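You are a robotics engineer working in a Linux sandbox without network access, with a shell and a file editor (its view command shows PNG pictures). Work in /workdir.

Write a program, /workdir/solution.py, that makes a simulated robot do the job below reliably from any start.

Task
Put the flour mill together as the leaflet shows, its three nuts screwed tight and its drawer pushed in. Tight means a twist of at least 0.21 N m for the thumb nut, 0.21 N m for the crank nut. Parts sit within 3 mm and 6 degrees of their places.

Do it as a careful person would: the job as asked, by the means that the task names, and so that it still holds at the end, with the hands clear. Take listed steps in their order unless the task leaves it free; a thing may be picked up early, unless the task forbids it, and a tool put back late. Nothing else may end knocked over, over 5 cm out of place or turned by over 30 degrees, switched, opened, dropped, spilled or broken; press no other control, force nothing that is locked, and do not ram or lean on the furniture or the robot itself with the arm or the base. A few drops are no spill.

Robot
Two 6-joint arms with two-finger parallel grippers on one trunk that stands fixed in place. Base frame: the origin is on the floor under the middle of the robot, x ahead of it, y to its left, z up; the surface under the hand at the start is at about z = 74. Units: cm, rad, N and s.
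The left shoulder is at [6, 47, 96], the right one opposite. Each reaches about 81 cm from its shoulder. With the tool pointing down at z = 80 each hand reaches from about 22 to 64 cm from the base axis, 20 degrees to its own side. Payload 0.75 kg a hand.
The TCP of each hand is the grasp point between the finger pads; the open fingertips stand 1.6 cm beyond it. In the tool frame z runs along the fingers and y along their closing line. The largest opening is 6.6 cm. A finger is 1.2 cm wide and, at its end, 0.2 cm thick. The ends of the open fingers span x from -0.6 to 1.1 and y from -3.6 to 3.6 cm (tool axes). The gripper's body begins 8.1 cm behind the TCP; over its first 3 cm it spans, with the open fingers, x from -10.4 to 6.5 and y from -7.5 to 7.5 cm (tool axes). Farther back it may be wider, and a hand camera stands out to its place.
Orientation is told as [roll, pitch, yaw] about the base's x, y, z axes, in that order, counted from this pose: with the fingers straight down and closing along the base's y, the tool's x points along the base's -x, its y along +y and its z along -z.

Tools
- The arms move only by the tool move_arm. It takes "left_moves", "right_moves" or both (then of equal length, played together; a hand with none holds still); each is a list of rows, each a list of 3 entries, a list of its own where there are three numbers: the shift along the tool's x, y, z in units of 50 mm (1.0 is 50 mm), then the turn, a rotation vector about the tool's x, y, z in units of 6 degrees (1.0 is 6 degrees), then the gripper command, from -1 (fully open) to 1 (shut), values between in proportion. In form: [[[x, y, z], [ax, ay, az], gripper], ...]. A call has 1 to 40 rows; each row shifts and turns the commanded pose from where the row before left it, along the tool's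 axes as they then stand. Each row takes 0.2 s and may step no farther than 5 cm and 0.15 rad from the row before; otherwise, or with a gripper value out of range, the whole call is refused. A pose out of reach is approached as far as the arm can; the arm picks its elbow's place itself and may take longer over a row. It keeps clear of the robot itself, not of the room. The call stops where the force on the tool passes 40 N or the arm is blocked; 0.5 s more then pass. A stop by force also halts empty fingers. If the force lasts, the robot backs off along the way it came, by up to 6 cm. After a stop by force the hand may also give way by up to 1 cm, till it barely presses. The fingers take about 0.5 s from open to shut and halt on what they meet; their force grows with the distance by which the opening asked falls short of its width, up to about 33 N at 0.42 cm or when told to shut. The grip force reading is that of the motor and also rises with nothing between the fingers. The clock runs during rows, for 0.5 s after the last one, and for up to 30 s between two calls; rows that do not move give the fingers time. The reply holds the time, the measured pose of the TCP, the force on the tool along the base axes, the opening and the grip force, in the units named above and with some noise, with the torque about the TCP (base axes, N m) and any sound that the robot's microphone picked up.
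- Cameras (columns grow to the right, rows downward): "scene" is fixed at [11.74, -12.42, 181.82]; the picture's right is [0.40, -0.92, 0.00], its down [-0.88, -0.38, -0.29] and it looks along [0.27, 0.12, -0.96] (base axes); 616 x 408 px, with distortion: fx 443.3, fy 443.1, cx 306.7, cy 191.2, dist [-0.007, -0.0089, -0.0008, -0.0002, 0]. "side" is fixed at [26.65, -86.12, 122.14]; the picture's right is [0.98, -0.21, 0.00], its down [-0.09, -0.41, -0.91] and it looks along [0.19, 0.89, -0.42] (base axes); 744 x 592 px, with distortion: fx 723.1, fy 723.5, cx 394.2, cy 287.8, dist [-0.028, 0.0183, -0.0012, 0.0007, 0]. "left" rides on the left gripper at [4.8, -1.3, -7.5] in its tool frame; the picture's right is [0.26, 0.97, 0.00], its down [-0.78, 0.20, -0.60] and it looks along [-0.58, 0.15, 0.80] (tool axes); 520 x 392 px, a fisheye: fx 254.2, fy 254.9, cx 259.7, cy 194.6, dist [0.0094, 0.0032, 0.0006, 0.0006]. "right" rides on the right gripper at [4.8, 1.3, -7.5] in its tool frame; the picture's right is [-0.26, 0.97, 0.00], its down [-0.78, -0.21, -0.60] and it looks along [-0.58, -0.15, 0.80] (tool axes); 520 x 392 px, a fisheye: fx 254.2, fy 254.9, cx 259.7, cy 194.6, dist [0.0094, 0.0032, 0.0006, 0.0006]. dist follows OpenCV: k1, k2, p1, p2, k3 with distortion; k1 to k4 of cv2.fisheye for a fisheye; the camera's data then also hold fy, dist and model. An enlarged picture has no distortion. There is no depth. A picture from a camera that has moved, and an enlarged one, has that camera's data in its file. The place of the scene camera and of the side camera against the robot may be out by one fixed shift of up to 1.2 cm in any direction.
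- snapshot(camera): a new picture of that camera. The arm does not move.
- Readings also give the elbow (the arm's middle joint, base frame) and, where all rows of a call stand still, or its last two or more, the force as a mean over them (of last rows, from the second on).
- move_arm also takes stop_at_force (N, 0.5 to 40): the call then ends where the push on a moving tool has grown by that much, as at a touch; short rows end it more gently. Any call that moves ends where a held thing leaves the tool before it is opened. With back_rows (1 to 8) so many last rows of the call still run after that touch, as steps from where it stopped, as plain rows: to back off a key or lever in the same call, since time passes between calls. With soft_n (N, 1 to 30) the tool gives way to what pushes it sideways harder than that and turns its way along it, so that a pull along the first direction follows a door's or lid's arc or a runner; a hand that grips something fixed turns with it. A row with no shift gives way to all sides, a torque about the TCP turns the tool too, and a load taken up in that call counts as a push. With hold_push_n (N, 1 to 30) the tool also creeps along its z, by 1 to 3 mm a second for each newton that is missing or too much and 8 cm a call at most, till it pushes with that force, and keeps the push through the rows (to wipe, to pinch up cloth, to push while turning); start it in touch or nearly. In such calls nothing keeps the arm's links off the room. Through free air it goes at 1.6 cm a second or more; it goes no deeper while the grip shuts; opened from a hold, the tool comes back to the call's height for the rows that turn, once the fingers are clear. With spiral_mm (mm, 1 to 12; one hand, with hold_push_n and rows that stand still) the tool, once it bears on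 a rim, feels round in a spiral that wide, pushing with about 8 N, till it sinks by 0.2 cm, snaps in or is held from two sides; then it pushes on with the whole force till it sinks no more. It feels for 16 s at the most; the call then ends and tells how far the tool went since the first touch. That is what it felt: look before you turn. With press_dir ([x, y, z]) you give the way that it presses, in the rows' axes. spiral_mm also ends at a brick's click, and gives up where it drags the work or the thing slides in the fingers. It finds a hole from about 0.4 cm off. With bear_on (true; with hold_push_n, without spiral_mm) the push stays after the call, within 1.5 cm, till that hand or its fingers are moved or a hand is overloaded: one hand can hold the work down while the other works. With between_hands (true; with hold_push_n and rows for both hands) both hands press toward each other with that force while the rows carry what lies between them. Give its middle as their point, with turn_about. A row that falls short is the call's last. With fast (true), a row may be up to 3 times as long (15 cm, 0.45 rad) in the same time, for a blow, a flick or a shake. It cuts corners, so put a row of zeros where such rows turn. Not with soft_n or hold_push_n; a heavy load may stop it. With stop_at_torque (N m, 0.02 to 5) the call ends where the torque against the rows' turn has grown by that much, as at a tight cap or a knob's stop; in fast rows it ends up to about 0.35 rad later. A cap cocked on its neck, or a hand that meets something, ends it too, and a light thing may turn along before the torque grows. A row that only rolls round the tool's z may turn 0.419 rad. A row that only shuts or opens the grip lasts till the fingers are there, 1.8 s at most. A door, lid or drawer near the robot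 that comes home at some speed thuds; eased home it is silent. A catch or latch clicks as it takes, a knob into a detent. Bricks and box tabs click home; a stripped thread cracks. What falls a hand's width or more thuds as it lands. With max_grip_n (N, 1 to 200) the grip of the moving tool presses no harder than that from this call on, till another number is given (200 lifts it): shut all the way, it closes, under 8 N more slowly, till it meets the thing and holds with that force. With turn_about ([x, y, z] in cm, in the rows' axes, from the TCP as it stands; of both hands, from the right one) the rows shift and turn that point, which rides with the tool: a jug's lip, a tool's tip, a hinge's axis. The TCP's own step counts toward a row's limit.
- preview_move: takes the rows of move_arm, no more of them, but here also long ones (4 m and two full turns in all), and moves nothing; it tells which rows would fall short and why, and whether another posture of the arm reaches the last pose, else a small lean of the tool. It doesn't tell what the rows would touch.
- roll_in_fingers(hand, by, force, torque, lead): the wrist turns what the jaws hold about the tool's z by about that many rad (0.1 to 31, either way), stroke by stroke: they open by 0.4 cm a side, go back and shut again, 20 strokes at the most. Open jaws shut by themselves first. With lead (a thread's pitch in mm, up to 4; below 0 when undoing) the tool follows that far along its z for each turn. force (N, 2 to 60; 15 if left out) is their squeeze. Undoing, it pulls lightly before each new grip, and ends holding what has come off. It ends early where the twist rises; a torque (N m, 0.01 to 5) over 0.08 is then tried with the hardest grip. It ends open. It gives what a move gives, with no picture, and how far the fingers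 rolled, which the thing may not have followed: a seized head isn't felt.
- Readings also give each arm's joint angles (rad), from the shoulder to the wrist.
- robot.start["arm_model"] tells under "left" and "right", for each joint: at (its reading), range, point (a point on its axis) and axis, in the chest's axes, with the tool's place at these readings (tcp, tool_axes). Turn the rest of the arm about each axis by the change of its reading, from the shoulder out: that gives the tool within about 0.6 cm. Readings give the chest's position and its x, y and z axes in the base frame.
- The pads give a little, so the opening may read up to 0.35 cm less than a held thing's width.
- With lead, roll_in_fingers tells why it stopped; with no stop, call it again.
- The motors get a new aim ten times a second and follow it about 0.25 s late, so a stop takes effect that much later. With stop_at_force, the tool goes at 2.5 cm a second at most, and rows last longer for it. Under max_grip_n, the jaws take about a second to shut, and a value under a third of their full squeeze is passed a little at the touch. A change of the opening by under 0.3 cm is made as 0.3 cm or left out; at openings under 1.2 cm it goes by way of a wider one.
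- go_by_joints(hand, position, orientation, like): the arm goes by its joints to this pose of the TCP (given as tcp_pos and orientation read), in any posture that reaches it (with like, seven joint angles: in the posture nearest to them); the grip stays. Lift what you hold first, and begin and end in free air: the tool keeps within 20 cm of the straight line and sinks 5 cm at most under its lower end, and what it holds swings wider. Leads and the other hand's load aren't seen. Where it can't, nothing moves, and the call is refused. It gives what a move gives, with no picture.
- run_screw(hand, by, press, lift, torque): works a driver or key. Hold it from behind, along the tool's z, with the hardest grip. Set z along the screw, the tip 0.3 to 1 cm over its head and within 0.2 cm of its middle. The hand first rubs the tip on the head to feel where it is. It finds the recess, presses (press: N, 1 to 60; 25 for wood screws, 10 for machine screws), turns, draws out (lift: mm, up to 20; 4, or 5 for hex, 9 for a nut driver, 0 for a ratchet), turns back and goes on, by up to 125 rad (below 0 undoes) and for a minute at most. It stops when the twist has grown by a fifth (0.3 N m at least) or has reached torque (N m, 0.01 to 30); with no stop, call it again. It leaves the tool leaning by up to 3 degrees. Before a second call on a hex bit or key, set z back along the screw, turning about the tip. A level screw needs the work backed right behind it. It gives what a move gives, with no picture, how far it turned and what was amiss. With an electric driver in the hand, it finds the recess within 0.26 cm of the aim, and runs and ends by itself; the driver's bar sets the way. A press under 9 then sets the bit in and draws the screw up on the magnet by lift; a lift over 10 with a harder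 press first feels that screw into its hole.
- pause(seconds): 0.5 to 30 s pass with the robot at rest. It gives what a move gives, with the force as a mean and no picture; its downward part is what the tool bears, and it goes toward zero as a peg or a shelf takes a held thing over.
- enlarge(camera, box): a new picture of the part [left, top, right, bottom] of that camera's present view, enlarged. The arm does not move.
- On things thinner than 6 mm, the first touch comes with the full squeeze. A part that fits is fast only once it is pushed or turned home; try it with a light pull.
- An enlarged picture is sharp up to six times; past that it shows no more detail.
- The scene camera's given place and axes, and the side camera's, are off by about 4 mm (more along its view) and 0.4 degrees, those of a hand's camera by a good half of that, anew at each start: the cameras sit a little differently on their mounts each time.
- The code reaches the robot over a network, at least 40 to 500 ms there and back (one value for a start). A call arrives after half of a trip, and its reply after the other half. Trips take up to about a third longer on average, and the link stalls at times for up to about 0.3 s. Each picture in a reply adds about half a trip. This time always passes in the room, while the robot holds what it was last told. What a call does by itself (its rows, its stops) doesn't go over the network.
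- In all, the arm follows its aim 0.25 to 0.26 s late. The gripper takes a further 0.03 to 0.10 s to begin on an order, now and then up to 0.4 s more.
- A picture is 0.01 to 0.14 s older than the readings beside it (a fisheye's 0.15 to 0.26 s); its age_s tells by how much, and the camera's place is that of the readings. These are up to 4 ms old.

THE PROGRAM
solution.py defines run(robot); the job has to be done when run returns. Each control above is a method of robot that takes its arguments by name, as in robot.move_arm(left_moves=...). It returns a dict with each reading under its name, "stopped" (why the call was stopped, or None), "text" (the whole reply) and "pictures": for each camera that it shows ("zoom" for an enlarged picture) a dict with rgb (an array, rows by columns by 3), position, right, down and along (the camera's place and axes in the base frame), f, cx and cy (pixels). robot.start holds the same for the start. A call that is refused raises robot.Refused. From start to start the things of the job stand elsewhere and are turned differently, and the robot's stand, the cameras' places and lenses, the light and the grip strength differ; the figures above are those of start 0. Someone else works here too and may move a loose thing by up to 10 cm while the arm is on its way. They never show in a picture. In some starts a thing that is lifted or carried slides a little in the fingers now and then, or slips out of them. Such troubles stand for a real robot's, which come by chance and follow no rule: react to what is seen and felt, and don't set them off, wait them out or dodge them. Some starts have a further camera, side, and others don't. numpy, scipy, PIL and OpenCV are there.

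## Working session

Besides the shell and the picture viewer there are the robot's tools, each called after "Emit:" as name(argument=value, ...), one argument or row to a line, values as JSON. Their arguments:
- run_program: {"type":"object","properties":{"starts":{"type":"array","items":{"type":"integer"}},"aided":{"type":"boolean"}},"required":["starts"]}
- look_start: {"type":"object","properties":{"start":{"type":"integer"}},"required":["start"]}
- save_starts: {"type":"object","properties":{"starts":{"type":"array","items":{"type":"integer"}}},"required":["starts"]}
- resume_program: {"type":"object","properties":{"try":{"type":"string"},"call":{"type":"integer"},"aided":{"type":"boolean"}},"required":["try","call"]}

Start 0 reads:
clock: 0.0
left_tcp_pos: [35.44, 31.8, 109.62]
left_orientation: [0.007, 0.01, 0.0]
left_ft_force: [-0.6, -0.1, 0.7]
left_moment: [0.03, 0.06, 0.02]
left_finger_gap: 6.6
left_grip_force: 0.1
left_joint angles: [0.478, -0.08, 0.0, 1.543, -0.002, 1.693, 0.476]
left_elbow: [9.21, 45.4, 126.39]
right_tcp_pos: [35.2, -2.87, 100.28]
right_orientation: [-0.014, 0.009, 0.005]
right_ft_force: [-0.3, -0.8, -0.8]
right_moment: [0.03, 0.04, 0.0]
right_finger_gap: 6.6
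right_grip_force: 0.0
right_joint angles: [0.986, 0.689, 0.0, 0.717, 0.0, 1.752, 0.981]
right_elbow: [19.11, -27.19, 115.4]
chest position: [0.01, -0.01, 96.0]
chest axes: [[1.0, 0.0, 0.0], [0.0, 1.0, 0.0], [0.0, 0.0, 1.0]]
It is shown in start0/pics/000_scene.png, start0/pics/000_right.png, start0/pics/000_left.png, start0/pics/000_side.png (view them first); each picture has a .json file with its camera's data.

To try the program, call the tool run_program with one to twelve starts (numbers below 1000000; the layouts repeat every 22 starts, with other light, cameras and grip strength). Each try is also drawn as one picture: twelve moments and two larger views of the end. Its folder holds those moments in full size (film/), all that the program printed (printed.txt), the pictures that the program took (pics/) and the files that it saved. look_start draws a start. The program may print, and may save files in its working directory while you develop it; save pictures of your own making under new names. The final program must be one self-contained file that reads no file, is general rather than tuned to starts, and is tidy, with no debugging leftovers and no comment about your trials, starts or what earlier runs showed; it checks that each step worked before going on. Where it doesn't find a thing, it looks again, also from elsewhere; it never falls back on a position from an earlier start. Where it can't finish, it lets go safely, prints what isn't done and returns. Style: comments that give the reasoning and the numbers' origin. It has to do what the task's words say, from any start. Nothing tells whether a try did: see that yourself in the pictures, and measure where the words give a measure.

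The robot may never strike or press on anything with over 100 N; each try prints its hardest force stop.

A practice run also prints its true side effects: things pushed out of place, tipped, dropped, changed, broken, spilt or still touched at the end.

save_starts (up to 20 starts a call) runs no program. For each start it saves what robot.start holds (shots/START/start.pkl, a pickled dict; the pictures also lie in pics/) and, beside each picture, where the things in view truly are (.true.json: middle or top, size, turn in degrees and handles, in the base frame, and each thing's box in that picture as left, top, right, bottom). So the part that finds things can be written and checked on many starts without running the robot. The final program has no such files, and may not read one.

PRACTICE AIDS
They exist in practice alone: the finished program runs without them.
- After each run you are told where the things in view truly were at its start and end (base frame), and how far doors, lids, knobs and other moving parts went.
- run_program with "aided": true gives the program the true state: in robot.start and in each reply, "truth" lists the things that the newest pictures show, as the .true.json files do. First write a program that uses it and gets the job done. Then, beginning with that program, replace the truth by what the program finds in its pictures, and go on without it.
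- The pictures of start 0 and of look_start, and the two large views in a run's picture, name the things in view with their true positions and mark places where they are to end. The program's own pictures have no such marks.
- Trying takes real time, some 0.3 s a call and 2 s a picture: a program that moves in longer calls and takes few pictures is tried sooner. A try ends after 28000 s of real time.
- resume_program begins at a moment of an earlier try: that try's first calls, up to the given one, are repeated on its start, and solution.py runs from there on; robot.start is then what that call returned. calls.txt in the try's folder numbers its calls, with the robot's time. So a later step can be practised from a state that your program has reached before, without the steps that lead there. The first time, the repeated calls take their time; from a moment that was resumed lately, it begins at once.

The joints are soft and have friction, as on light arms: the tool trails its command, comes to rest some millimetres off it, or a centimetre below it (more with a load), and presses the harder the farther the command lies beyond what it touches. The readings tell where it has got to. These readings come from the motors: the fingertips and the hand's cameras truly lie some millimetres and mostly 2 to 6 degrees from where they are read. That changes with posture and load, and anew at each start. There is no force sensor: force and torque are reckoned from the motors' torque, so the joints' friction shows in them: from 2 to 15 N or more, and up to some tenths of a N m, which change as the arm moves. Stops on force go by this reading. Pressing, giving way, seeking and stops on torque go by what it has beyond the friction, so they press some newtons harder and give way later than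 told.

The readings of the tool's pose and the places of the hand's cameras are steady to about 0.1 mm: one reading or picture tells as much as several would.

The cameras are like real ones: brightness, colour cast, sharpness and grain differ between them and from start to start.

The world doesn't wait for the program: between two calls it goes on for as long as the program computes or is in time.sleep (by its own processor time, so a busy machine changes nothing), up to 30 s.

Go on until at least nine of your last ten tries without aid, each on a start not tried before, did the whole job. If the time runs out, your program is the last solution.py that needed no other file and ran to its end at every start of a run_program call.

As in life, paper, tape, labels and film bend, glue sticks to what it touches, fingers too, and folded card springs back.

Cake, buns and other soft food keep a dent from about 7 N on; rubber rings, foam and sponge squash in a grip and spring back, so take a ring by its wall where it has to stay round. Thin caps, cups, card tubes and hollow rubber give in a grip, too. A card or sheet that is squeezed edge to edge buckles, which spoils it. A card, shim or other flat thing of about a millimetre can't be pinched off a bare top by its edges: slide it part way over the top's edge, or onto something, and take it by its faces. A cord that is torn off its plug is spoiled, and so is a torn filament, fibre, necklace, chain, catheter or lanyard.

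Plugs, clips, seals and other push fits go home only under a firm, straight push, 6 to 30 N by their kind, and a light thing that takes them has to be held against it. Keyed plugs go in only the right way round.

```bash
cd /workdir; ls -laR . | head -100; nproc; free -g; python3 -c "import sys, numpy, scipy, cv2, PIL; print(sys.version, numpy.__version__, scipy.__version__, cv2.__version__)"; pip list 2>/dev/null
```

```text
.:
total 16
drwxr-xr-x  4 agent agent 4096 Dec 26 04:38 .
drwxr-xr-x 22 root  root  4096 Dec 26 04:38 ..
drwxr-xr-x  2 agent agent 4096 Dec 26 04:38 pics
drwxr-xr-x  3 agent agent 4096 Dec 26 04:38 start0

./pics:
total 8
drwxr-xr-x 2 agent agent 4096 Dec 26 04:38 .
drwxr-xr-x 4 agent agent 4096 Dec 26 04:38 ..

./start0:
total 12
drwxr-xr-x 3 agent agent 4096 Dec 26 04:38 .
drwxr-xr-x 4 agent agent 4096 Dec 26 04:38 ..
drwxr-xr-x 2 agent agent 4096 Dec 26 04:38 pics

./start0/pics:
total 1668
drwxr-xr-x 2 agent agent   4096 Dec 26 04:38 .
drwxr-xr-x 3 agent agent   4096 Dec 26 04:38 ..
-rw-r--r-- 1 agent agent    270 Jan  1  1970 000_left.json
-rw-r--r-- 1 agent agent 331259 Jan  1  1970 000_left.png
-rw-r--r-- 1 agent agent    271 Jan  1  1970 000_right.json
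-rw-r--r-- 1 agent agent 290186 Jan  1  1970 000_right.png
-rw-r--r-- 1 agent agent    277 Jan  1  1970 000_scene.json
-rw-r--r-- 1 agent agent 377256 Jan  1  1970 000_scene.png
-rw-r--r-- 1 agent agent    274 Jan  1  1970 000_side.json
-rw-r--r-- 1 agent agent 677463 Jan  1  1970 000_side.png
2
               total        used        free      shared  buff/cache   available
Mem:               3           0           3           0           0           3
Swap:              0           0           0
3.13.15 (main, Aug  5 2026, 12:25:43) [GCC 15.3.0] 2.3.5 1.16.1 4.12.0
```

View /workdir/start0/pics/000_scene.png

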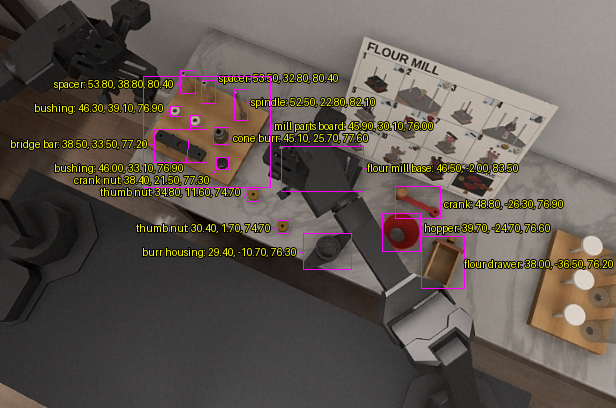

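View /workdir/start0/pics/000_side.png

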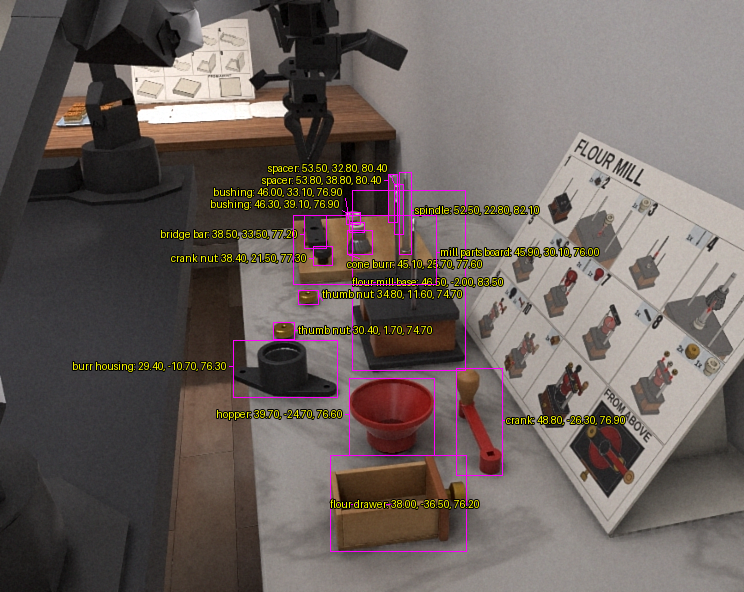

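View /workdir/start0/pics/000_right.png

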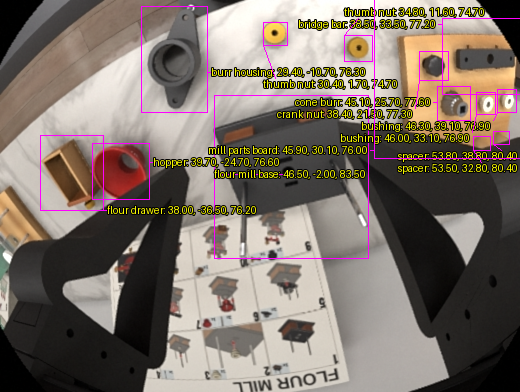

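View /workdir/start0/pics/000_left.png

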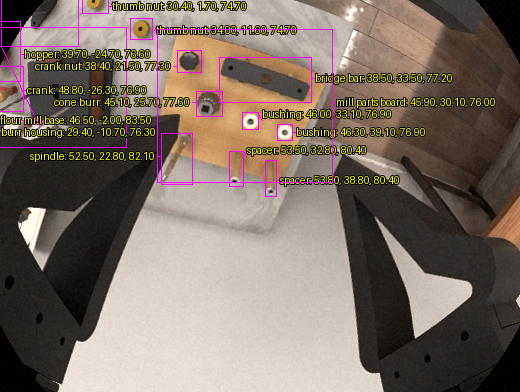

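Emit:
save_starts(
  starts=[0,1,2,3,4,5,6,7,8,9,10,11,12,13,14,15,16,17,18,19],
)

```text
shots/0: start.pkl, pics/000_scene.true.json, pics/000_right.true.json, pics/000_left.true.json, pics/000_side.true.json
shots/1: start.pkl, pics/000_scene.true.json, pics/000_right.true.json, pics/000_left.true.json, pics/000_side.true.json
shots/2: start.pkl, pics/000_scene.true.json, pics/000_right.true.json, pics/000_left.true.json, pics/000_side.true.json
shots/3: start.pkl, pics/000_scene.true.json, pics/000_right.true.json, pics/000_left.true.json, pics/000_side.true.json
shots/4: start.pkl, pics/000_scene.true.json, pics/000_right.true.json, pics/000_left.true.json, pics/000_side.true.json
shots/5: start.pkl, pics/000_scene.true.json, pics/000_right.true.json, pics/000_left.true.json, pics/000_side.true.json
shots/6: start.pkl, pics/000_scene.true.json, pics/000_right.true.json, pics/000_left.true.json, pics/000_side.true.json
shots/7: start.pkl, pics/000_scene.true.json, pics/000_right.true.json, pics/000_left.true.json, pics/000_side.true.json
shots/8: start.pkl, pics/000_scene.true.json, pics/000_right.true.json, pics/000_left.true.json, pics/000_side.true.json
shots/9: start.pkl, pics/000_scene.true.json, pics/000_right.true.json, pics/000_left.true.json, pics/000_side.true.json
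shots/10: start.pkl, pics/000_scene.true.json, pics/000_right.true.json, pics/000_left.true.json, pics/000_side.true.json
shots/11: start.pkl, pics/000_scene.true.json, pics/000_right.true.json, pics/000_left.true.json, pics/000_side.true.json
shots/12: start.pkl, pics/000_scene.true.json, pics/000_right.true.json, pics/000_left.true.json, pics/000_side.true.json
shots/13: start.pkl, pics/000_scene.true.json, pics/000_right.true.json, pics/000_left.true.json, pics/000_side.true.json
shots/14: start.pkl, pics/000_scene.true.json, pics/000_right.true.json, pics/000_left.true.json, pics/000_side.true.json
shots/15: start.pkl, pics/000_scene.true.json, pics/000_right.true.json, pics/000_left.true.json, pics/000_side.true.json
shots/16: start.pkl, pics/000_scene.true.json, pics/000_right.true.json, pics/000_left.true.json, pics/000_side.true.json
shots/17: start.pkl, pics/000_scene.true.json, pics/000_right.true.json, pics/000_left.true.json, pics/000_side.true.json
shots/18: start.pkl, pics/000_scene.true.json, pics/000_right.true.json, pics/000_left.true.json, pics/000_side.true.json
shots/19: start.pkl, pics/000_scene.true.json, pics/000_right.true.json, pics/000_left.true.json, pics/000_side.true.json
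```

```bash
cd /workdir; python3 -c "
import pickle, json, numpy as np
s=pickle.load(open('shots/0/start.pkl','rb'))
for k,v in s.items():
    if k=='pictures':
        for c,p in v.items(): print(c,{a:(b if a!='rgb' else b.shape) for a,b in p.items()})
    else: print(k,':',v)
print(json.dumps(json.load(open('shots/0/pics/000_scene.true.json')),indent=0)[:9000].replace('\n',' '))
"
```

```text
stopped : None
text : clock: 0.0
left_tcp_pos: [35.44, 31.8, 109.62]
left_orientation: [0.007, 0.01, 0.0]
left_ft_force: [-0.6, -0.1, 0.7]
left_moment: [0.03, 0.06, 0.02]
left_finger_gap: 6.6
left_grip_force: 0.1
left_joint angles: [0.478, -0.08, 0.0, 1.543, -0.002, 1.693, 0.476]
left_elbow: [9.21, 45.4, 126.39]
right_tcp_pos: [35.2, -2.87, 100.28]
right_orientation: [-0.014, 0.009, 0.005]
right_ft_force: [-0.3, -0.8, -0.8]
right_moment: [0.03, 0.04, 0.0]
right_finger_gap: 6.6
right_grip_force: 0.0
right_joint angles: [0.986, 0.689, 0.0, 0.717, 0.0, 1.752, 0.981]
right_elbow: [19.11, -27.19, 115.4]
chest position: [0.01, -0.01, 96.0]
chest axes: [[1.0, 0.0, 0.0], [0.0, 1.0, 0.0], [0.0, 0.0, 1.0]]
clock : 0.0
left_tcp_pos : [35.44, 31.8, 109.62]
left_orientation : [0.007, 0.01, 0.0]
left_ft_force : [-0.6, -0.1, 0.7]
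left_moment : [0.03, 0.06, 0.02]
left_finger_gap : 6.6
left_grip_force : 0.1
left_joint angles : [0.478, -0.08, 0.0, 1.543, -0.002, 1.693, 0.476]
left_elbow : [9.21, 45.4, 126.39]
right_tcp_pos : [35.2, -2.87, 100.28]
right_orientation : [-0.014, 0.009, 0.005]
right_ft_force : [-0.3, -0.8, -0.8]
right_moment : [0.03, 0.04, 0.0]
right_finger_gap : 6.6
right_grip_force : 0.0
right_joint angles : [0.986, 0.689, 0.0, 0.717, 0.0, 1.752, 0.981]
right_elbow : [19.11, -27.19, 115.4]
chest position : [0.01, -0.01, 96.0]
chest axes : [[1.0, 0.0, 0.0], [0.0, 1.0, 0.0], [0.0, 0.0, 1.0]]
scene {'position': array([ 11.74, -12.42, 181.82]), 'right': array([ 0.4008, -0.9161,  0.    ]), 'down': array([-0.8768, -0.3836, -0.2899]), 'along': array([ 0.2656,  0.1162, -0.9571]), 'f': 443.3, 'cx': 306.7, 'cy': 191.2, 'fy': 443.1, 'dist': array([-0.007 , -0.0089, -0.0008, -0.0002,  0.    ]), 'model': 'radial', 'age_s': 0.084, 'rgb': (408, 616, 3)}
right {'position': array([ 30.63,  -1.43, 107.77]), 'right': array([ 0.2525,  0.9675, -0.0165]), 'down': array([ 0.7819, -0.1939,  0.5925]), 'along': array([ 0.57  , -0.1625, -0.8054]), 'f': 254.2, 'cx': 259.7, 'cy': 194.6, 'fy': 254.9, 'dist': array([0.0094, 0.0032, 0.0006, 0.0006]), 'model': 'fisheye', 'age_s': 0.171, 'rgb': (392, 520, 3)}
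left {'position': array([ 30.73,  30.52, 117.26]), 'right': array([-0.2546,  0.967 ,  0.0101]), 'down': array([0.7824, 0.1998, 0.5899]), 'along': array([ 0.5684,  0.1581, -0.8074]), 'f': 254.2, 'cx': 259.7, 'cy': 194.6, 'fy': 254.9, 'dist': array([0.0094, 0.0032, 0.0006, 0.0006]), 'model': 'fisheye', 'age_s': 0.229, 'rgb': (392, 520, 3)}
side {'position': array([ 26.65, -86.12, 122.14]), 'right': array([ 0.9769, -0.2135,  0.    ]), 'down': array([-0.0888, -0.4064, -0.9094]), 'along': array([ 0.1942,  0.8884, -0.416 ]), 'f': 723.1, 'cx': 394.2, 'cy': 287.8, 'fy': 723.5, 'dist': array([-0.028 ,  0.0183, -0.0012,  0.0007,  0.    ]), 'model': 'radial', 'age_s': 0.051, 'rgb': (592, 744, 3)}
arm_model : {'left': {'at': [0.47752, -0.07959, 0.00017, 1.54252, -0.00175, 1.69245, 0.4763], 'range': [[-3.05433, 3.05433], [-1.81514, 1.22173], [0.0, 0.0], [0.03491, 3.10669], [-3.05433, 3.05433], [-1.8326, 2.19911], [-3.05433, 3.05433]], 'point': [[6.0, 47.0, -4.8], [6.0, 47.0, 0.0], [6.0, 47.0, 0.0], [9.15, 45.37, 30.38], [26.81, 36.23, 32.53], [35.64, 31.66, 33.61], [35.52, 31.74, 23.13]], 'axis': [[0.0, 0.0, -1.0], [0.4596, 0.8881, 0.0], [0.0, 0.0, 0.0], [0.4596, 0.8881, 0.0], [-0.883, 0.4569, -0.1076], [0.4595, 0.8882, 0.0017], [0.0115, -0.0079, 0.9999]], 'slides': [False, False, False, False, False, False, False], 'tcp': [35.42, 31.82, 13.63], 'tool_axes': [[-0.9999, 0.0003, 0.0108], [0.0004, 1.0, 0.0079], [-0.0108, 0.0079, -0.9999]]}, 'right': {'at': [0.98681, 0.68941, 0.0, 0.7175, 0.0, 1.75214, 0.98157], 'range': [[-3.05433, 3.05433], [-1.81514, 1.22173], [0.0, 0.0], [0.03491, 3.10669], [-3.05433, 3.05433], [-1.8326, 2.19911], [-3.05433, 3.05433]], 'point': [[6.0, -47.0, -4.81], [6.0, -47.0, 0.0], [6.0, -47.0, 0.0], [19.05, -27.25, 19.36], [29.93, -10.78, 22.62], [35.37, -2.55, 24.25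], [35.27, -2.71, 13.78]], 'axis': [[0.0, 0.0, 1.0], [-0.8343, 0.5513, 0.0], [0.0, 0.0, 0.0], [-0.8343, 0.5513, 0.0], [0.544, 0.8231, 0.163], [-0.8343, 0.5513, 0.0], [-0.0098, -0.0147, -0.9998]], 'slides': [False, False, False, False, False, False, False], 'tcp': [35.19, -2.85, 4.28], 'tool_axes': [[-1.0, -0.0044, 0.009], [-0.0045, 0.9999, -0.0147], [-0.009, -0.0147, -0.9999]]}}
{ "time_s": 0.0, "things": [ { "name": "flour mill base", "centre": [ 46.5, -2.0, 83.5 ], "size": [ 17.0, 12.4, 19.0 ], "yaw": -92.0, "tilt": 0, "foot_top_z": [ 74.0, 93.0 ], "box": [ 281, 146, 363, 191 ] }, { "name": "flour drawer", "centre": [ 38.0, -36.5, 76.2 ], "size": [ 6.8, 12.1, 4.4 ], "yaw": 87.0, "tilt": 0, "foot_top_z": [ 74.0, 78.4 ], "box": [ 421, 236, 464, 288 ] }, { "name": "bushing", "centre": [ 46.3, 39.1, 76.9 ], "size": [ 2.6, 2.6, 1.9 ], "yaw": -93.0, "tilt": 0, "foot_top_z": [ 76.0, 77.9 ], "box": [ 170, 106, 181, 116 ] }, { "name": "bushing", "centre": [ 46.0, 33.1, 76.9 ], "size": [ 2.6, 2.6, 1.9 ], "yaw": -93.0, "tilt": 0, "foot_top_z": [ 76.0, 77.9 ], "box": [ 190, 115, 201, 126 ] }, { "name": "spindle", "centre": [ 52.5, 22.8, 82.1 ], "size": [ 2.0, 2.0, 15.5 ], "yaw": -93.0, "tilt": 0, "foot_top_z": [ 74.4, 89.9 ], "box": [ 234, 89, 247, 120 ] }, { "name": "cone burr", "centre": [ 45.1, 25.7, 77.6 ], "size": [ 4.1, 4.1, 3.2 ], "yaw": -93.0, "tilt": 0, "foot_top_z": [ 76.0, 79.2 ], "box": [ 213, 127, 229, 144 ] }, { "name": "burr housing", "centre": [ 29.4, -10.7, 76.3 ], "size": [ 13.6, 5.8, 4.6 ], "yaw": -30.0, "tilt": 0, "foot_top_z": [ 74.0, 78.6 ], "box": [ 303, 233, 351, 269 ] }, { "name": "hopper", "centre": [ 39.7, -24.7, 76.6 ], "size": [ 8.8, 8.8, 5.3 ], "yaw": -153.0, "tilt": 0, "foot_top_z": [ 74.0, 79.3 ], "box": [ 382, 213, 420, 251 ] }, { "name": "spacer",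 "centre": [ 53.8, 38.8, 80.4 ], "size": [ 1.6, 1.6, 8.8 ], "yaw": -93.0, "tilt": 0, "foot_top_z": [ 76.0, 84.8 ], "box": [ 180, 70, 195, 93 ] }, { "name": "spacer", "centre": [ 53.5, 32.8, 80.4 ], "size": [ 1.6, 1.6, 8.8 ], "yaw": -93.0, "tilt": 0, "foot_top_z": [ 76.0, 84.8 ], "box": [ 201, 80, 215, 103 ] }, { "name": "bridge bar", "centre": [ 38.5, 33.5, 77.2 ], "size": [ 13.8, 3.0, 1.0 ], "yaw": -93.0, "tilt": 0, "foot_top_z": [ 76.7, 77.7 ], "box": [ 154, 129, 207, 162 ] }, { "name": "crank", "centre": [ 48.8, -26.3, 76.9 ], "size": [ 11.9, 2.6, 5.8 ], "yaw": 87.0, "tilt": 0, "foot_top_z": [ 74.0, 79.8 ], "box": [ 395, 186, 440, 218 ] }, { "name": "thumb nut", "centre": [ 34.8, 11.6, 74.7 ], "size": [ 2.8, 2.8, 1.5 ], "yaw": 65.0, "tilt": 0, "foot_top_z": [ 74.0, 75.5 ], "box": [ 247, 189, 259, 201 ] }, { "name": "thumb nut", "centre": [ 30.4, 1.7, 74.7 ], "size": [ 2.8, 2.8, 1.5 ], "yaw": -32.0, "tilt": 0, "foot_top_z": [ 74.0, 75.5 ], "box": [ 277, 220, 289, 233 ] }, { "name": "crank nut", "centre": [ 38.4, 21.5, 77.3 ], "size": [ 2.9, 2.9, 2.7 ], "yaw": 87.0, "tilt": 0, "foot_top_z": [ 76.0, 78.7 ], "box": [ 216, 157, 228, 169 ] }, { "name": "mill parts board", "centre": [ 45.9, 30.1, 76.0 ], "size": [ 25.0, 22.0, 4.0 ], "yaw": -93.0, "tilt": 0, "foot_top_z": [ 74.0, 78.0 ], "box": [ 143, 76, 270, 187 ] } ] }
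```

Emit:
save_starts(
  starts=[20,21,22,23,24,25,26,27,28,29,30,31,32,33,34,35,36,37,38,39],
)

```text
shots/20: start.pkl, pics/000_scene.true.json, pics/000_right.true.json, pics/000_left.true.json, pics/000_side.true.json
shots/21: start.pkl, pics/000_scene.true.json, pics/000_right.true.json, pics/000_left.true.json, pics/000_side.true.json
shots/22: start.pkl, pics/000_scene.true.json, pics/000_right.true.json, pics/000_left.true.json, pics/000_side.true.json
shots/23: start.pkl, pics/000_scene.true.json, pics/000_right.true.json, pics/000_left.true.json, pics/000_side.true.json
shots/24: start.pkl, pics/000_scene.true.json, pics/000_right.true.json, pics/000_left.true.json, pics/000_side.true.json
shots/25: start.pkl, pics/000_scene.true.json, pics/000_right.true.json, pics/000_left.true.json, pics/000_side.true.json
shots/26: start.pkl, pics/000_scene.true.json, pics/000_right.true.json, pics/000_left.true.json, pics/000_side.true.json
shots/27: start.pkl, pics/000_scene.true.json, pics/000_right.true.json, pics/000_left.true.json, pics/000_side.true.json
shots/28: start.pkl, pics/000_scene.true.json, pics/000_right.true.json, pics/000_left.true.json, pics/000_side.true.json
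shots/29: start.pkl, pics/000_scene.true.json, pics/000_right.true.json, pics/000_left.true.json, pics/000_side.true.json
shots/30: start.pkl, pics/000_scene.true.json, pics/000_right.true.json, pics/000_left.true.json, pics/000_side.true.json
shots/31: start.pkl, pics/000_scene.true.json, pics/000_right.true.json, pics/000_left.true.json, pics/000_side.true.json
shots/32: start.pkl, pics/000_scene.true.json, pics/000_right.true.json, pics/000_left.true.json, pics/000_side.true.json
shots/33: start.pkl, pics/000_scene.true.json, pics/000_right.true.json, pics/000_left.true.json, pics/000_side.true.json
shots/34: start.pkl, pics/000_scene.true.json, pics/000_right.true.json, pics/000_left.true.json, pics/000_side.true.json
shots/35: start.pkl, pics/000_scene.true.json, pics/000_right.true.json, pics/000_left.true.json, pics/000_side.true.json
shots/36: start.pkl, pics/000_scene.true.json, pics/000_right.true.json, pics/000_left.true.json, pics/000_side.true.json
shots/37: start.pkl, pics/000_scene.true.json, pics/000_right.true.json, pics/000_left.true.json, pics/000_side.true.json
shots/38: start.pkl, pics/000_scene.true.json, pics/000_right.true.json, pics/000_left.true.json, pics/000_side.true.json
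shots/39: start.pkl, pics/000_scene.true.json, pics/000_right.true.json, pics/000_left.true.json, pics/000_side.true.json
```

```bash
cd /workdir; python3 -c "
import pickle, json, numpy as np, os
from PIL import Image
for i in range(40):
    s=pickle.load(open(f'shots/{i}/start.pkl','rb'))
    th={}
    for c in s['pictures']:
        for t in json.load(open(f'shots/{i}/pics/000_{c}.true.json'))['things']:
            th[(t['name'],tuple(t['centre']))]=t
    print(i,list(s['pictures']), s['left_tcp_pos'], s['right_tcp_pos'], s['chest position'], {c:p['rgb'].shape[:2] for c,p in s['pictures'].items()}, s['pictures']['scene']['position'])
    if i<24:
      print('    ', '; '.join('%s %s %d'%(t['name'].replace('flour ','').replace('mill ',''),t['centre'][:2],t['yaw']) for k,t in sorted(th.items()) if t['name'] in ('flour mill base','flour drawer','burr housing','hopper','crank','thumb nut','mill parts board')))
ims=[Image.fromarray(pickle.load(open(f'shots/{i}/start.pkl','rb'))['pictures']['scene']['rgb']).resize((500,340)) for i in range(24)]
for k in range(2):
    W=Image.new('RGB',(2000,340*3))
    for j in range(12): W.paste(ims[k*12+j],((j%4)*500,(j//4)*340))
    W.save(f'/tmp/m{k}.png')
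"
```

```text
0 ['scene', 'right', 'left', 'side'] [35.44, 31.8, 109.62] [35.2, -2.87, 100.28] [0.01, -0.01, 96.0] {'scene': (408, 616), 'right': (392, 520), 'left': (392, 520), 'side': (592, 744)} [ 11.74 -12.42 181.82]
     burr housing [29.4, -10.7] -30; crank [48.8, -26.3] 87; drawer [38.0, -36.5] 87; base [46.5, -2.0] -92; hopper [39.7, -24.7] -153; parts board [45.9, 30.1] -93; thumb nut [30.4, 1.7] -32; thumb nut [34.8, 11.6] 65
1 ['scene', 'right', 'left', 'side'] [34.25, 23.92, 109.41] [34.29, -8.23, 103.17] [-0.01, 0.0, 95.99] {'scene': (408, 616), 'right': (392, 520), 'left': (392, 520), 'side': (592, 744)} [ 54.96   0.3  185.52]
     burr housing [31.1, -22.8] -43; crank [44.9, -22.5] 71; drawer [44.0, -38.8] -135; base [47.1, 3.9] -89; hopper [31.6, -8.6] 73; parts board [41.3, 32.9] -100; thumb nut [31.7, 4.8] 103; thumb nut [50.8, -11.6] 104
2 ['scene', 'right', 'left', 'side'] [34.46, 7.61, 104.18] [30.9, -17.1, 109.49] [-0.01, -0.0, 95.99] {'scene': (408, 616), 'right': (392, 520), 'left': (392, 520), 'side': (592, 744)} [ 52.31 -15.85 185.98]
     burr housing [45.3, -50.8] -67; crank [32.0, -14.7] -1; drawer [32.9, -53.2] -14; base [45.9, -8.0] -90; hopper [41.8, -33.0] 43; parts board [53.2, 21.0] -92; thumb nut [33.9, -8.2] -130; thumb nut [60.8, 3.4] -34
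3 ['scene', 'right', 'left', 'side'] [44.11, 40.71, 106.56] [28.72, 1.96, 97.56] [0.0, -0.02, 95.99] {'scene': (408, 616), 'right': (392, 520), 'left': (392, 520), 'side': (592, 744)} [ -6.35   5.58 178.73]
     burr housing [30.2, -12.7] 111; crank [49.1, -27.1] 113; drawer [33.8, -29.2] 43; base [46.1, 8.0] -90; hopper [44.6, -12.4] -64; parts board [45.3, 40.3] -89; thumb nut [27.8, 7.3] -85; thumb nut [34.7, 1.7] 141
4 ['scene', 'right', 'left', 'side'] [37.31, 28.02, 109.08] [34.74, -5.61, 103.12] [-0.0, -0.01, 96.0] {'scene': (408, 616), 'right': (392, 520), 'left': (392, 520), 'side': (592, 744)} [ 55.28  -4.87 185.4 ]
     burr housing [38.1, 6.1] -101; crank [40.4, -39.9] 50; drawer [37.8, -22.0] 23; base [51.4, 9.4] -93; hopper [51.8, -16.7] 25; parts board [45.6, 38.8] -88; thumb nut [39.4, -9.8] 86; thumb nut [45.9, 21.5] 80
5 ['scene', 'right', 'left', 'side'] [30.86, 17.36, 108.71] [31.82, -15.18, 104.23] [0.0, -0.01, 95.98] {'scene': (408, 616), 'right': (392, 520), 'left': (392, 520), 'side': (592, 744)} [  7.96 -38.41 183.1 ]
     burr housing [32.4, -14.0] 118; crank [36.1, -31.9] -74; drawer [41.0, -56.5] -149; base [47.0, -11.5] -90; hopper [47.5, -29.2] -92; parts board [41.0, 18.5] -84; thumb nut [35.2, -1.0] 69; thumb nut [43.1, 0.8] 65
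6 ['scene', 'right', 'left', 'side'] [26.06, 12.51, 108.52] [38.99, -14.55, 97.75] [0.01, -0.0, 96.01] {'scene': (408, 616), 'right': (392, 520), 'left': (392, 520), 'side': (592, 744)} [ 37.52  23.62 176.97]
     burr housing [34.6, -15.2] -93; crank [46.7, -40.9] 43; drawer [33.1, -39.6] 108; base [46.8, -6.4] -90; hopper [45.8, -26.3] 178; thumb nut [32.1, -2.0] 102; thumb nut [35.6, -26.7] -29
7 ['scene', 'right', 'left', 'side'] [38.86, 39.8, 106.96] [35.26, -0.48, 97.53] [-0.0, -0.01, 96.01] {'scene': (408, 616), 'right': (392, 520), 'left': (392, 520), 'side': (592, 744)} [ 40.69   2.64 219.91]
     burr housing [29.0, -12.0] -95; crank [33.7, -37.3] 151; drawer [39.5, -24.0] -168; base [47.3, 8.7] -89; hopper [40.2, -7.5] 95; parts board [44.0, 33.8] -82; thumb nut [30.3, 6.5] 153; thumb nut [34.5, 13.1] -78
8 ['scene', 'right', 'left', 'side'] [30.09, 18.56, 109.8] [28.45, -4.86, 106.76] [-0.0, 0.0, 96.0] {'scene': (408, 616), 'right': (392, 520), 'left': (392, 520), 'side': (592, 744)} [ 51.92 -17.88 178.06]
     burr housing [32.0, -17.3] -93; crank [40.3, -31.0] -83; drawer [31.9, -36.1] 165; base [45.5, 0.8] -88; hopper [47.9, -18.8] 86; parts board [40.1, 29.3] -94; thumb nut [33.4, -2.3] 103; thumb nut [55.4, 12.1] 133
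9 ['scene', 'right', 'left', 'side'] [31.0, 17.04, 107.59] [33.57, -10.76, 104.68] [0.03, -0.01, 95.99] {'scene': (408, 616), 'right': (392, 520), 'left': (392, 520), 'side': (592, 744)} [ 53.56   1.06 219.16]
     burr housing [31.3, -3.7] 135; crank [33.8, -29.9] 131; drawer [37.5, -50.2] -98; base [46.2, -5.5] -90; hopper [46.3, -29.8] 123; parts board [37.9, 25.5] -90; thumb nut [50.6, -18.5] -164; thumb nut [52.2, 8.0] 95
10 ['scene', 'right', 'left', 'side'] [41.76, 76.57, 100.61] [30.06, -18.55, 110.88] [0.01, -0.02, 96.0] {'scene': (408, 616), 'right': (392, 520), 'left': (392, 520), 'side': (592, 744)} [ 62.84   3.94 207.46]
     burr housing [40.5, -41.8] 178; crank [54.5, -49.6] 89; drawer [39.9, -58.8] -13; base [47.0, -4.9] 93; hopper [48.0, -23.1] -103; thumb nut [35.8, -28.4] -35; thumb nut [36.4, -9.6] 76
11 ['scene', 'right', 'left', 'side'] [33.7, 10.37, 97.72] [30.7, -17.46, 108.0] [-0.0, 0.01, 96.01] {'scene': (408, 616), 'right': (392, 520), 'left': (392, 520), 'side': (592, 744)} [ 64.08 -15.28 182.81]
     burr housing [37.0, -38.7] -62; crank [37.4, -19.5] 137; drawer [50.7, -49.5] -151; base [51.1, -12.0] -90; hopper [52.8, -32.8] 60; parts board [47.3, 18.5] -83; thumb nut [36.0, -7.4] 178; thumb nut [46.6, 0.9] 122
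12 ['scene', 'right', 'left', 'side'] [30.5, 17.98, 107.14] [34.75, -5.73, 97.68] [0.0, 0.01, 96.01] {'scene': (408, 616), 'right': (392, 520), 'left': (392, 520), 'side': (592, 744)} [ 13.06 -22.31 181.33]
     burr housing [42.9, -22.4] -69; crank [41.8, -1.3] 179; drawer [50.7, -40.5] 30; base [56.1, 3.0] -90; hopper [56.2, -23.6] 79; thumb nut [39.7, 3.8] 150; thumb nut [41.4, 14.3] 160
13 ['scene', 'right', 'left', 'side'] [39.24, 25.58, 103.4] [34.74, -5.75, 101.51] [0.01, 0.01, 96.0] {'scene': (408, 616), 'right': (392, 520), 'left': (392, 520), 'side': (592, 744)} [ 11.75 -34.68 182.62]
     burr housing [32.5, -12.0] 117; crank [47.9, -45.2] -136; drawer [35.0, -36.6] -162; base [46.1, -2.0] -90; hopper [47.3, -19.3] -24; parts board [38.9, 30.2] -90; thumb nut [34.3, 13.2] 95; thumb nut [51.4, 10.8] 68
14 ['scene', 'right', 'left', 'side'] [32.04, 14.98, 105.96] [33.54, -10.89, 100.64] [-0.0, -0.0, 96.0] {'scene': (408, 616), 'right': (392, 520), 'left': (392, 520), 'side': (592, 744)} [ 57.75   3.44 186.96]
     burr housing [30.6, -24.8] 94; crank [32.0, -51.5] 114; drawer [44.4, -50.2] -175; base [44.4, -4.6] -90; hopper [41.6, -22.0] 180; thumb nut [32.9, 6.3] -110; thumb nut [33.2, -9.3] -72
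15 ['scene', 'right', 'left', 'side'] [28.31, 75.75, 109.04] [33.55, -10.89, 104.81] [0.01, 0.0, 95.99] {'scene': (408, 616), 'right': (392, 520), 'left': (392, 520), 'side': (592, 744)} [ 51.95  44.24 199.75]
     burr housing [46.9, -19.9] 93; crank [60.2, -34.1] -92; drawer [45.8, -44.6] -29; base [54.3, 1.6] -90; hopper [56.8, -21.2] -96; thumb nut [40.4, 4.5] 142; thumb nut [41.0, -3.6] -167
16 ['scene', 'right', 'left', 'side'] [35.07, 68.38, 97.47] [30.67, -17.53, 106.65] [0.01, -0.01, 96.02] {'scene': (408, 616), 'right': (392, 520), 'left': (392, 520), 'side': (592, 744)} [  4.24  30.23 193.85]
     burr housing [38.1, -28.6] 5; crank [55.1, -50.4] 89; drawer [39.4, -50.7] 33; base [50.7, -14.6] -87; hopper [52.4, -33.2] -80; thumb nut [38.0, -12.9] -87; thumb nut [39.1, -7.1] 9
17 ['scene', 'right', 'left', 'side'] [37.35, 18.67, 101.73] [26.5, -11.32, 107.0] [0.0, -0.01, 96.01] {'scene': (408, 616), 'right': (392, 520), 'left': (392, 520), 'side': (592, 744)} [ 58.94  14.34 183.4 ]
     burr housing [37.2, -27.0] 15; crank [50.3, -44.7] -88; drawer [37.0, -47.1] 114; base [47.0, -1.3] -87; hopper [31.6, 3.5] 134; parts board [52.4, 28.4] -82; thumb nut [31.6, -17.3] -45; thumb nut [59.5, 4.8] 45
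18 ['scene', 'right', 'left', 'side'] [37.9, 17.43, 97.78] [37.99, -17.12, 97.82] [0.0, -0.01, 95.99] {'scene': (408, 616), 'right': (392, 520), 'left': (392, 520), 'side': (592, 744)} [ 38.77  16.52 217.92]
     burr housing [31.1, -25.4] 119; crank [51.6, -39.3] -97; drawer [39.0, -40.3] -86; base [46.9, -2.8] -89; hopper [45.3, -21.7] -83; parts board [48.3, 24.3] -88; thumb nut [32.2, -14.5] 20; thumb nut [36.3, -7.7] -155
19 ['scene', 'right', 'left', 'side'] [34.09, 28.51, 100.91] [28.06, -6.43, 104.64] [0.01, 0.02, 95.99] {'scene': (408, 616), 'right': (392, 520), 'left': (392, 520), 'side': (592, 744)} [ 62.12  -4.58 186.05]
     burr housing [42.2, -18.4] 100; crank [42.4, 7.3] 28; drawer [45.8, -35.8] -15; base [57.2, 10.8] -92; hopper [54.5, -6.1] 66; parts board [60.9, 37.0] -95; thumb nut [41.9, -4.6] 101; thumb nut [42.0, 17.2] 78
20 ['scene', 'right', 'left', 'side'] [36.15, 20.94, 105.31] [34.12, -8.97, 102.48] [-0.01, 0.01, 96.01] {'scene': (408, 616), 'right': (392, 520), 'left': (392, 520), 'side': (592, 744)} [ 51.4    0.79 188.47]
     burr housing [43.7, -27.5] -120; crank [41.5, -12.0] 157; drawer [52.8, -48.4] 171; base [54.2, 2.5] -90; hopper [57.5, -26.3] 32; parts board [50.9, 29.1] -83; thumb nut [40.4, 10.1] 38; thumb nut [41.3, -1.7] 27
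21 ['scene', 'right', 'left', 'side'] [29.91, 18.87, 110.22] [27.05, -9.99, 108.29] [-0.0, -0.01, 96.02] {'scene': (408, 616), 'right': (392, 520), 'left': (392, 520), 'side': (592, 744)} [ 51.39  14.22 183.99]
     burr housing [34.5, -26.3] 34; crank [46.9, -46.3] 116; drawer [33.5, -41.8] 158; base [46.0, -8.9] -90; hopper [31.5, -8.8] -94; parts board [44.6, 28.5] -85; thumb nut [36.1, 5.3] -174; thumb nut [54.8, 3.7] -175
22 ['scene', 'right', 'left', 'side'] [35.14, 29.63, 104.46] [28.57, -3.97, 104.38] [-0.0, 0.0, 96.0] {'scene': (408, 616), 'right': (392, 520), 'left': (392, 520), 'side': (592, 744)} [ 38.19  -1.77 184.1 ]
     burr housing [29.4, -10.6] -30; crank [48.8, -26.3] 87; drawer [38.0, -36.4] 87; base [46.5, -1.9] -92; hopper [39.7, -24.7] -153; parts board [45.9, 30.2] -93; thumb nut [30.4, 1.7] -32; thumb nut [34.8, 11.6] 65
23 ['scene', 'right', 'left', 'side'] [37.1, 19.06, 102.05] [27.52, -8.76, 106.12] [-0.0, 0.01, 95.99] {'scene': (408, 616), 'right': (392, 520), 'left': (392, 520), 'side': (592, 744)} [ 49.91 -16.13 221.34]
     burr housing [31.1, -22.8] -43; crank [44.9, -22.5] 71; drawer [44.1, -38.8] -135; base [47.1, 3.9] -89; hopper [31.6, -8.6] 73; parts board [41.3, 32.9] -100; thumb nut [31.7, 4.8] 103; thumb nut [50.8, -11.6] 104
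24 ['scene', 'right', 'left', 'side'] [34.14, 8.96, 99.97] [32.33, -14.16, 104.38] [0.0, -0.01, 96.01] {'scene': (408, 616), 'right': (392, 520), 'left': (392, 520), 'side': (592, 744)} [ 62.08   9.94 181.04]
25 ['scene', 'right', 'left', 'side'] [37.39, 34.33, 101.1] [28.77, 1.93, 100.42] [0.0, 0.01, 96.01] {'scene': (408, 616), 'right': (392, 520), 'left': (392, 520), 'side': (592, 744)} [ 60.55  -0.53 217.25]
26 ['scene', 'right', 'left', 'side'] [44.1, 39.11, 103.18] [35.14, -1.77, 97.58] [-0.01, -0.01, 95.99] {'scene': (408, 616), 'right': (392, 520), 'left': (392, 520), 'side': (592, 744)} [ 52.15   0.9  186.22]
27 ['scene', 'right', 'left', 'side'] [31.74, 15.58, 102.06] [32.17, -14.5, 103.02] [-0.0, -0.0, 96.0] {'scene': (408, 616), 'right': (392, 520), 'left': (392, 520), 'side': (592, 744)} [ 51.84   1.44 184.31]
28 ['scene', 'right', 'left', 'side'] [31.64, 15.72, 102.69] [32.16, -14.51, 102.24] [-0.01, 0.02, 96.0] {'scene': (408, 616), 'right': (392, 520), 'left': (392, 520), 'side': (592, 744)} [ 53.43  16.45 176.81]
29 ['scene', 'right', 'left', 'side'] [31.95, 27.03, 106.9] [35.13, -2.28, 97.6] [-0.01, 0.0, 96.02] {'scene': (408, 616), 'right': (392, 520), 'left': (392, 520), 'side': (592, 744)} [ 53.55  10.15 217.8 ]
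30 ['scene', 'right', 'left', 'side'] [34.83, 23.05, 104.46] [34.22, -8.59, 102.69] [-0.01, -0.0, 96.0] {'scene': (408, 616), 'right': (392, 520), 'left': (392, 520), 'side': (592, 744)} [ 49.59   8.05 215.25]
31 ['scene', 'right', 'left', 'side'] [26.23, 12.18, 108.69] [33.61, -10.41, 97.69] [-0.01, -0.0, 95.98] {'scene': (408, 616), 'right': (392, 520), 'left': (392, 520), 'side': (592, 744)} [ 60.26   4.85 180.67]
32 ['scene', 'right', 'left', 'side'] [33.24, 11.72, 97.81] [36.12, -20.86, 102.98] [-0.01, 0.01, 95.99] {'scene': (408, 616), 'right': (392, 520), 'left': (392, 520), 'side': (592, 744)} [ 49.38 -15.52 223.27]
33 ['scene', 'right', 'left', 'side'] [33.24, 11.93, 101.29] [25.87, -12.92, 109.23] [-0.0, 0.01, 96.01] {'scene': (408, 616), 'right': (392, 520), 'left': (392, 520), 'side': (592, 744)} [ 48.62  -2.65 185.65]
34 ['scene', 'right', 'left', 'side'] [33.22, 25.39, 110.65] [34.09, -8.67, 97.74] [-0.0, 0.01, 95.99] {'scene': (408, 616), 'right': (392, 520), 'left': (392, 520), 'side': (592, 744)} [ 14.34 -25.49 180.91]
35 ['scene', 'right', 'left', 'side'] [35.39, 29.45, 100.82] [34.52, -6.91, 100.76] [-0.01, 0.01, 96.03] {'scene': (408, 616), 'right': (392, 520), 'left': (392, 520), 'side': (592, 744)} [  4.82  11.54 184.3 ]
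36 ['scene', 'right', 'left', 'side'] [31.09, 16.85, 108.39] [32.36, -14.06, 100.31] [0.02, 0.01, 96.02] {'scene': (408, 616), 'right': (392, 520), 'left': (392, 520), 'side': (592, 744)} [ 62.47 -35.92 182.69]
37 ['scene', 'right', 'left', 'side'] [39.02, 25.08, 102.8] [34.02, -8.85, 97.68] [-0.01, 0.01, 96.01] {'scene': (408, 616), 'right': (392, 520), 'left': (392, 520), 'side': (592, 744)} [ 64.81   1.14 185.5 ]
38 ['scene', 'right', 'left', 'side'] [35.08, 68.4, 97.16] [31.2, -16.5, 106.96] [-0.0, -0.0, 95.98] {'scene': (408, 616), 'right': (392, 520), 'left': (392, 520), 'side': (592, 744)} [-14.29   6.81 227.38]
39 ['scene', 'right', 'left', 'side'] [36.67, 20.04, 100.97] [33.34, -11.31, 97.8] [0.0, -0.0, 96.0] {'scene': (408, 616), 'right': (392, 520), 'left': (392, 520), 'side': (592, 744)} [ 61.18  18.44 181.75]
```

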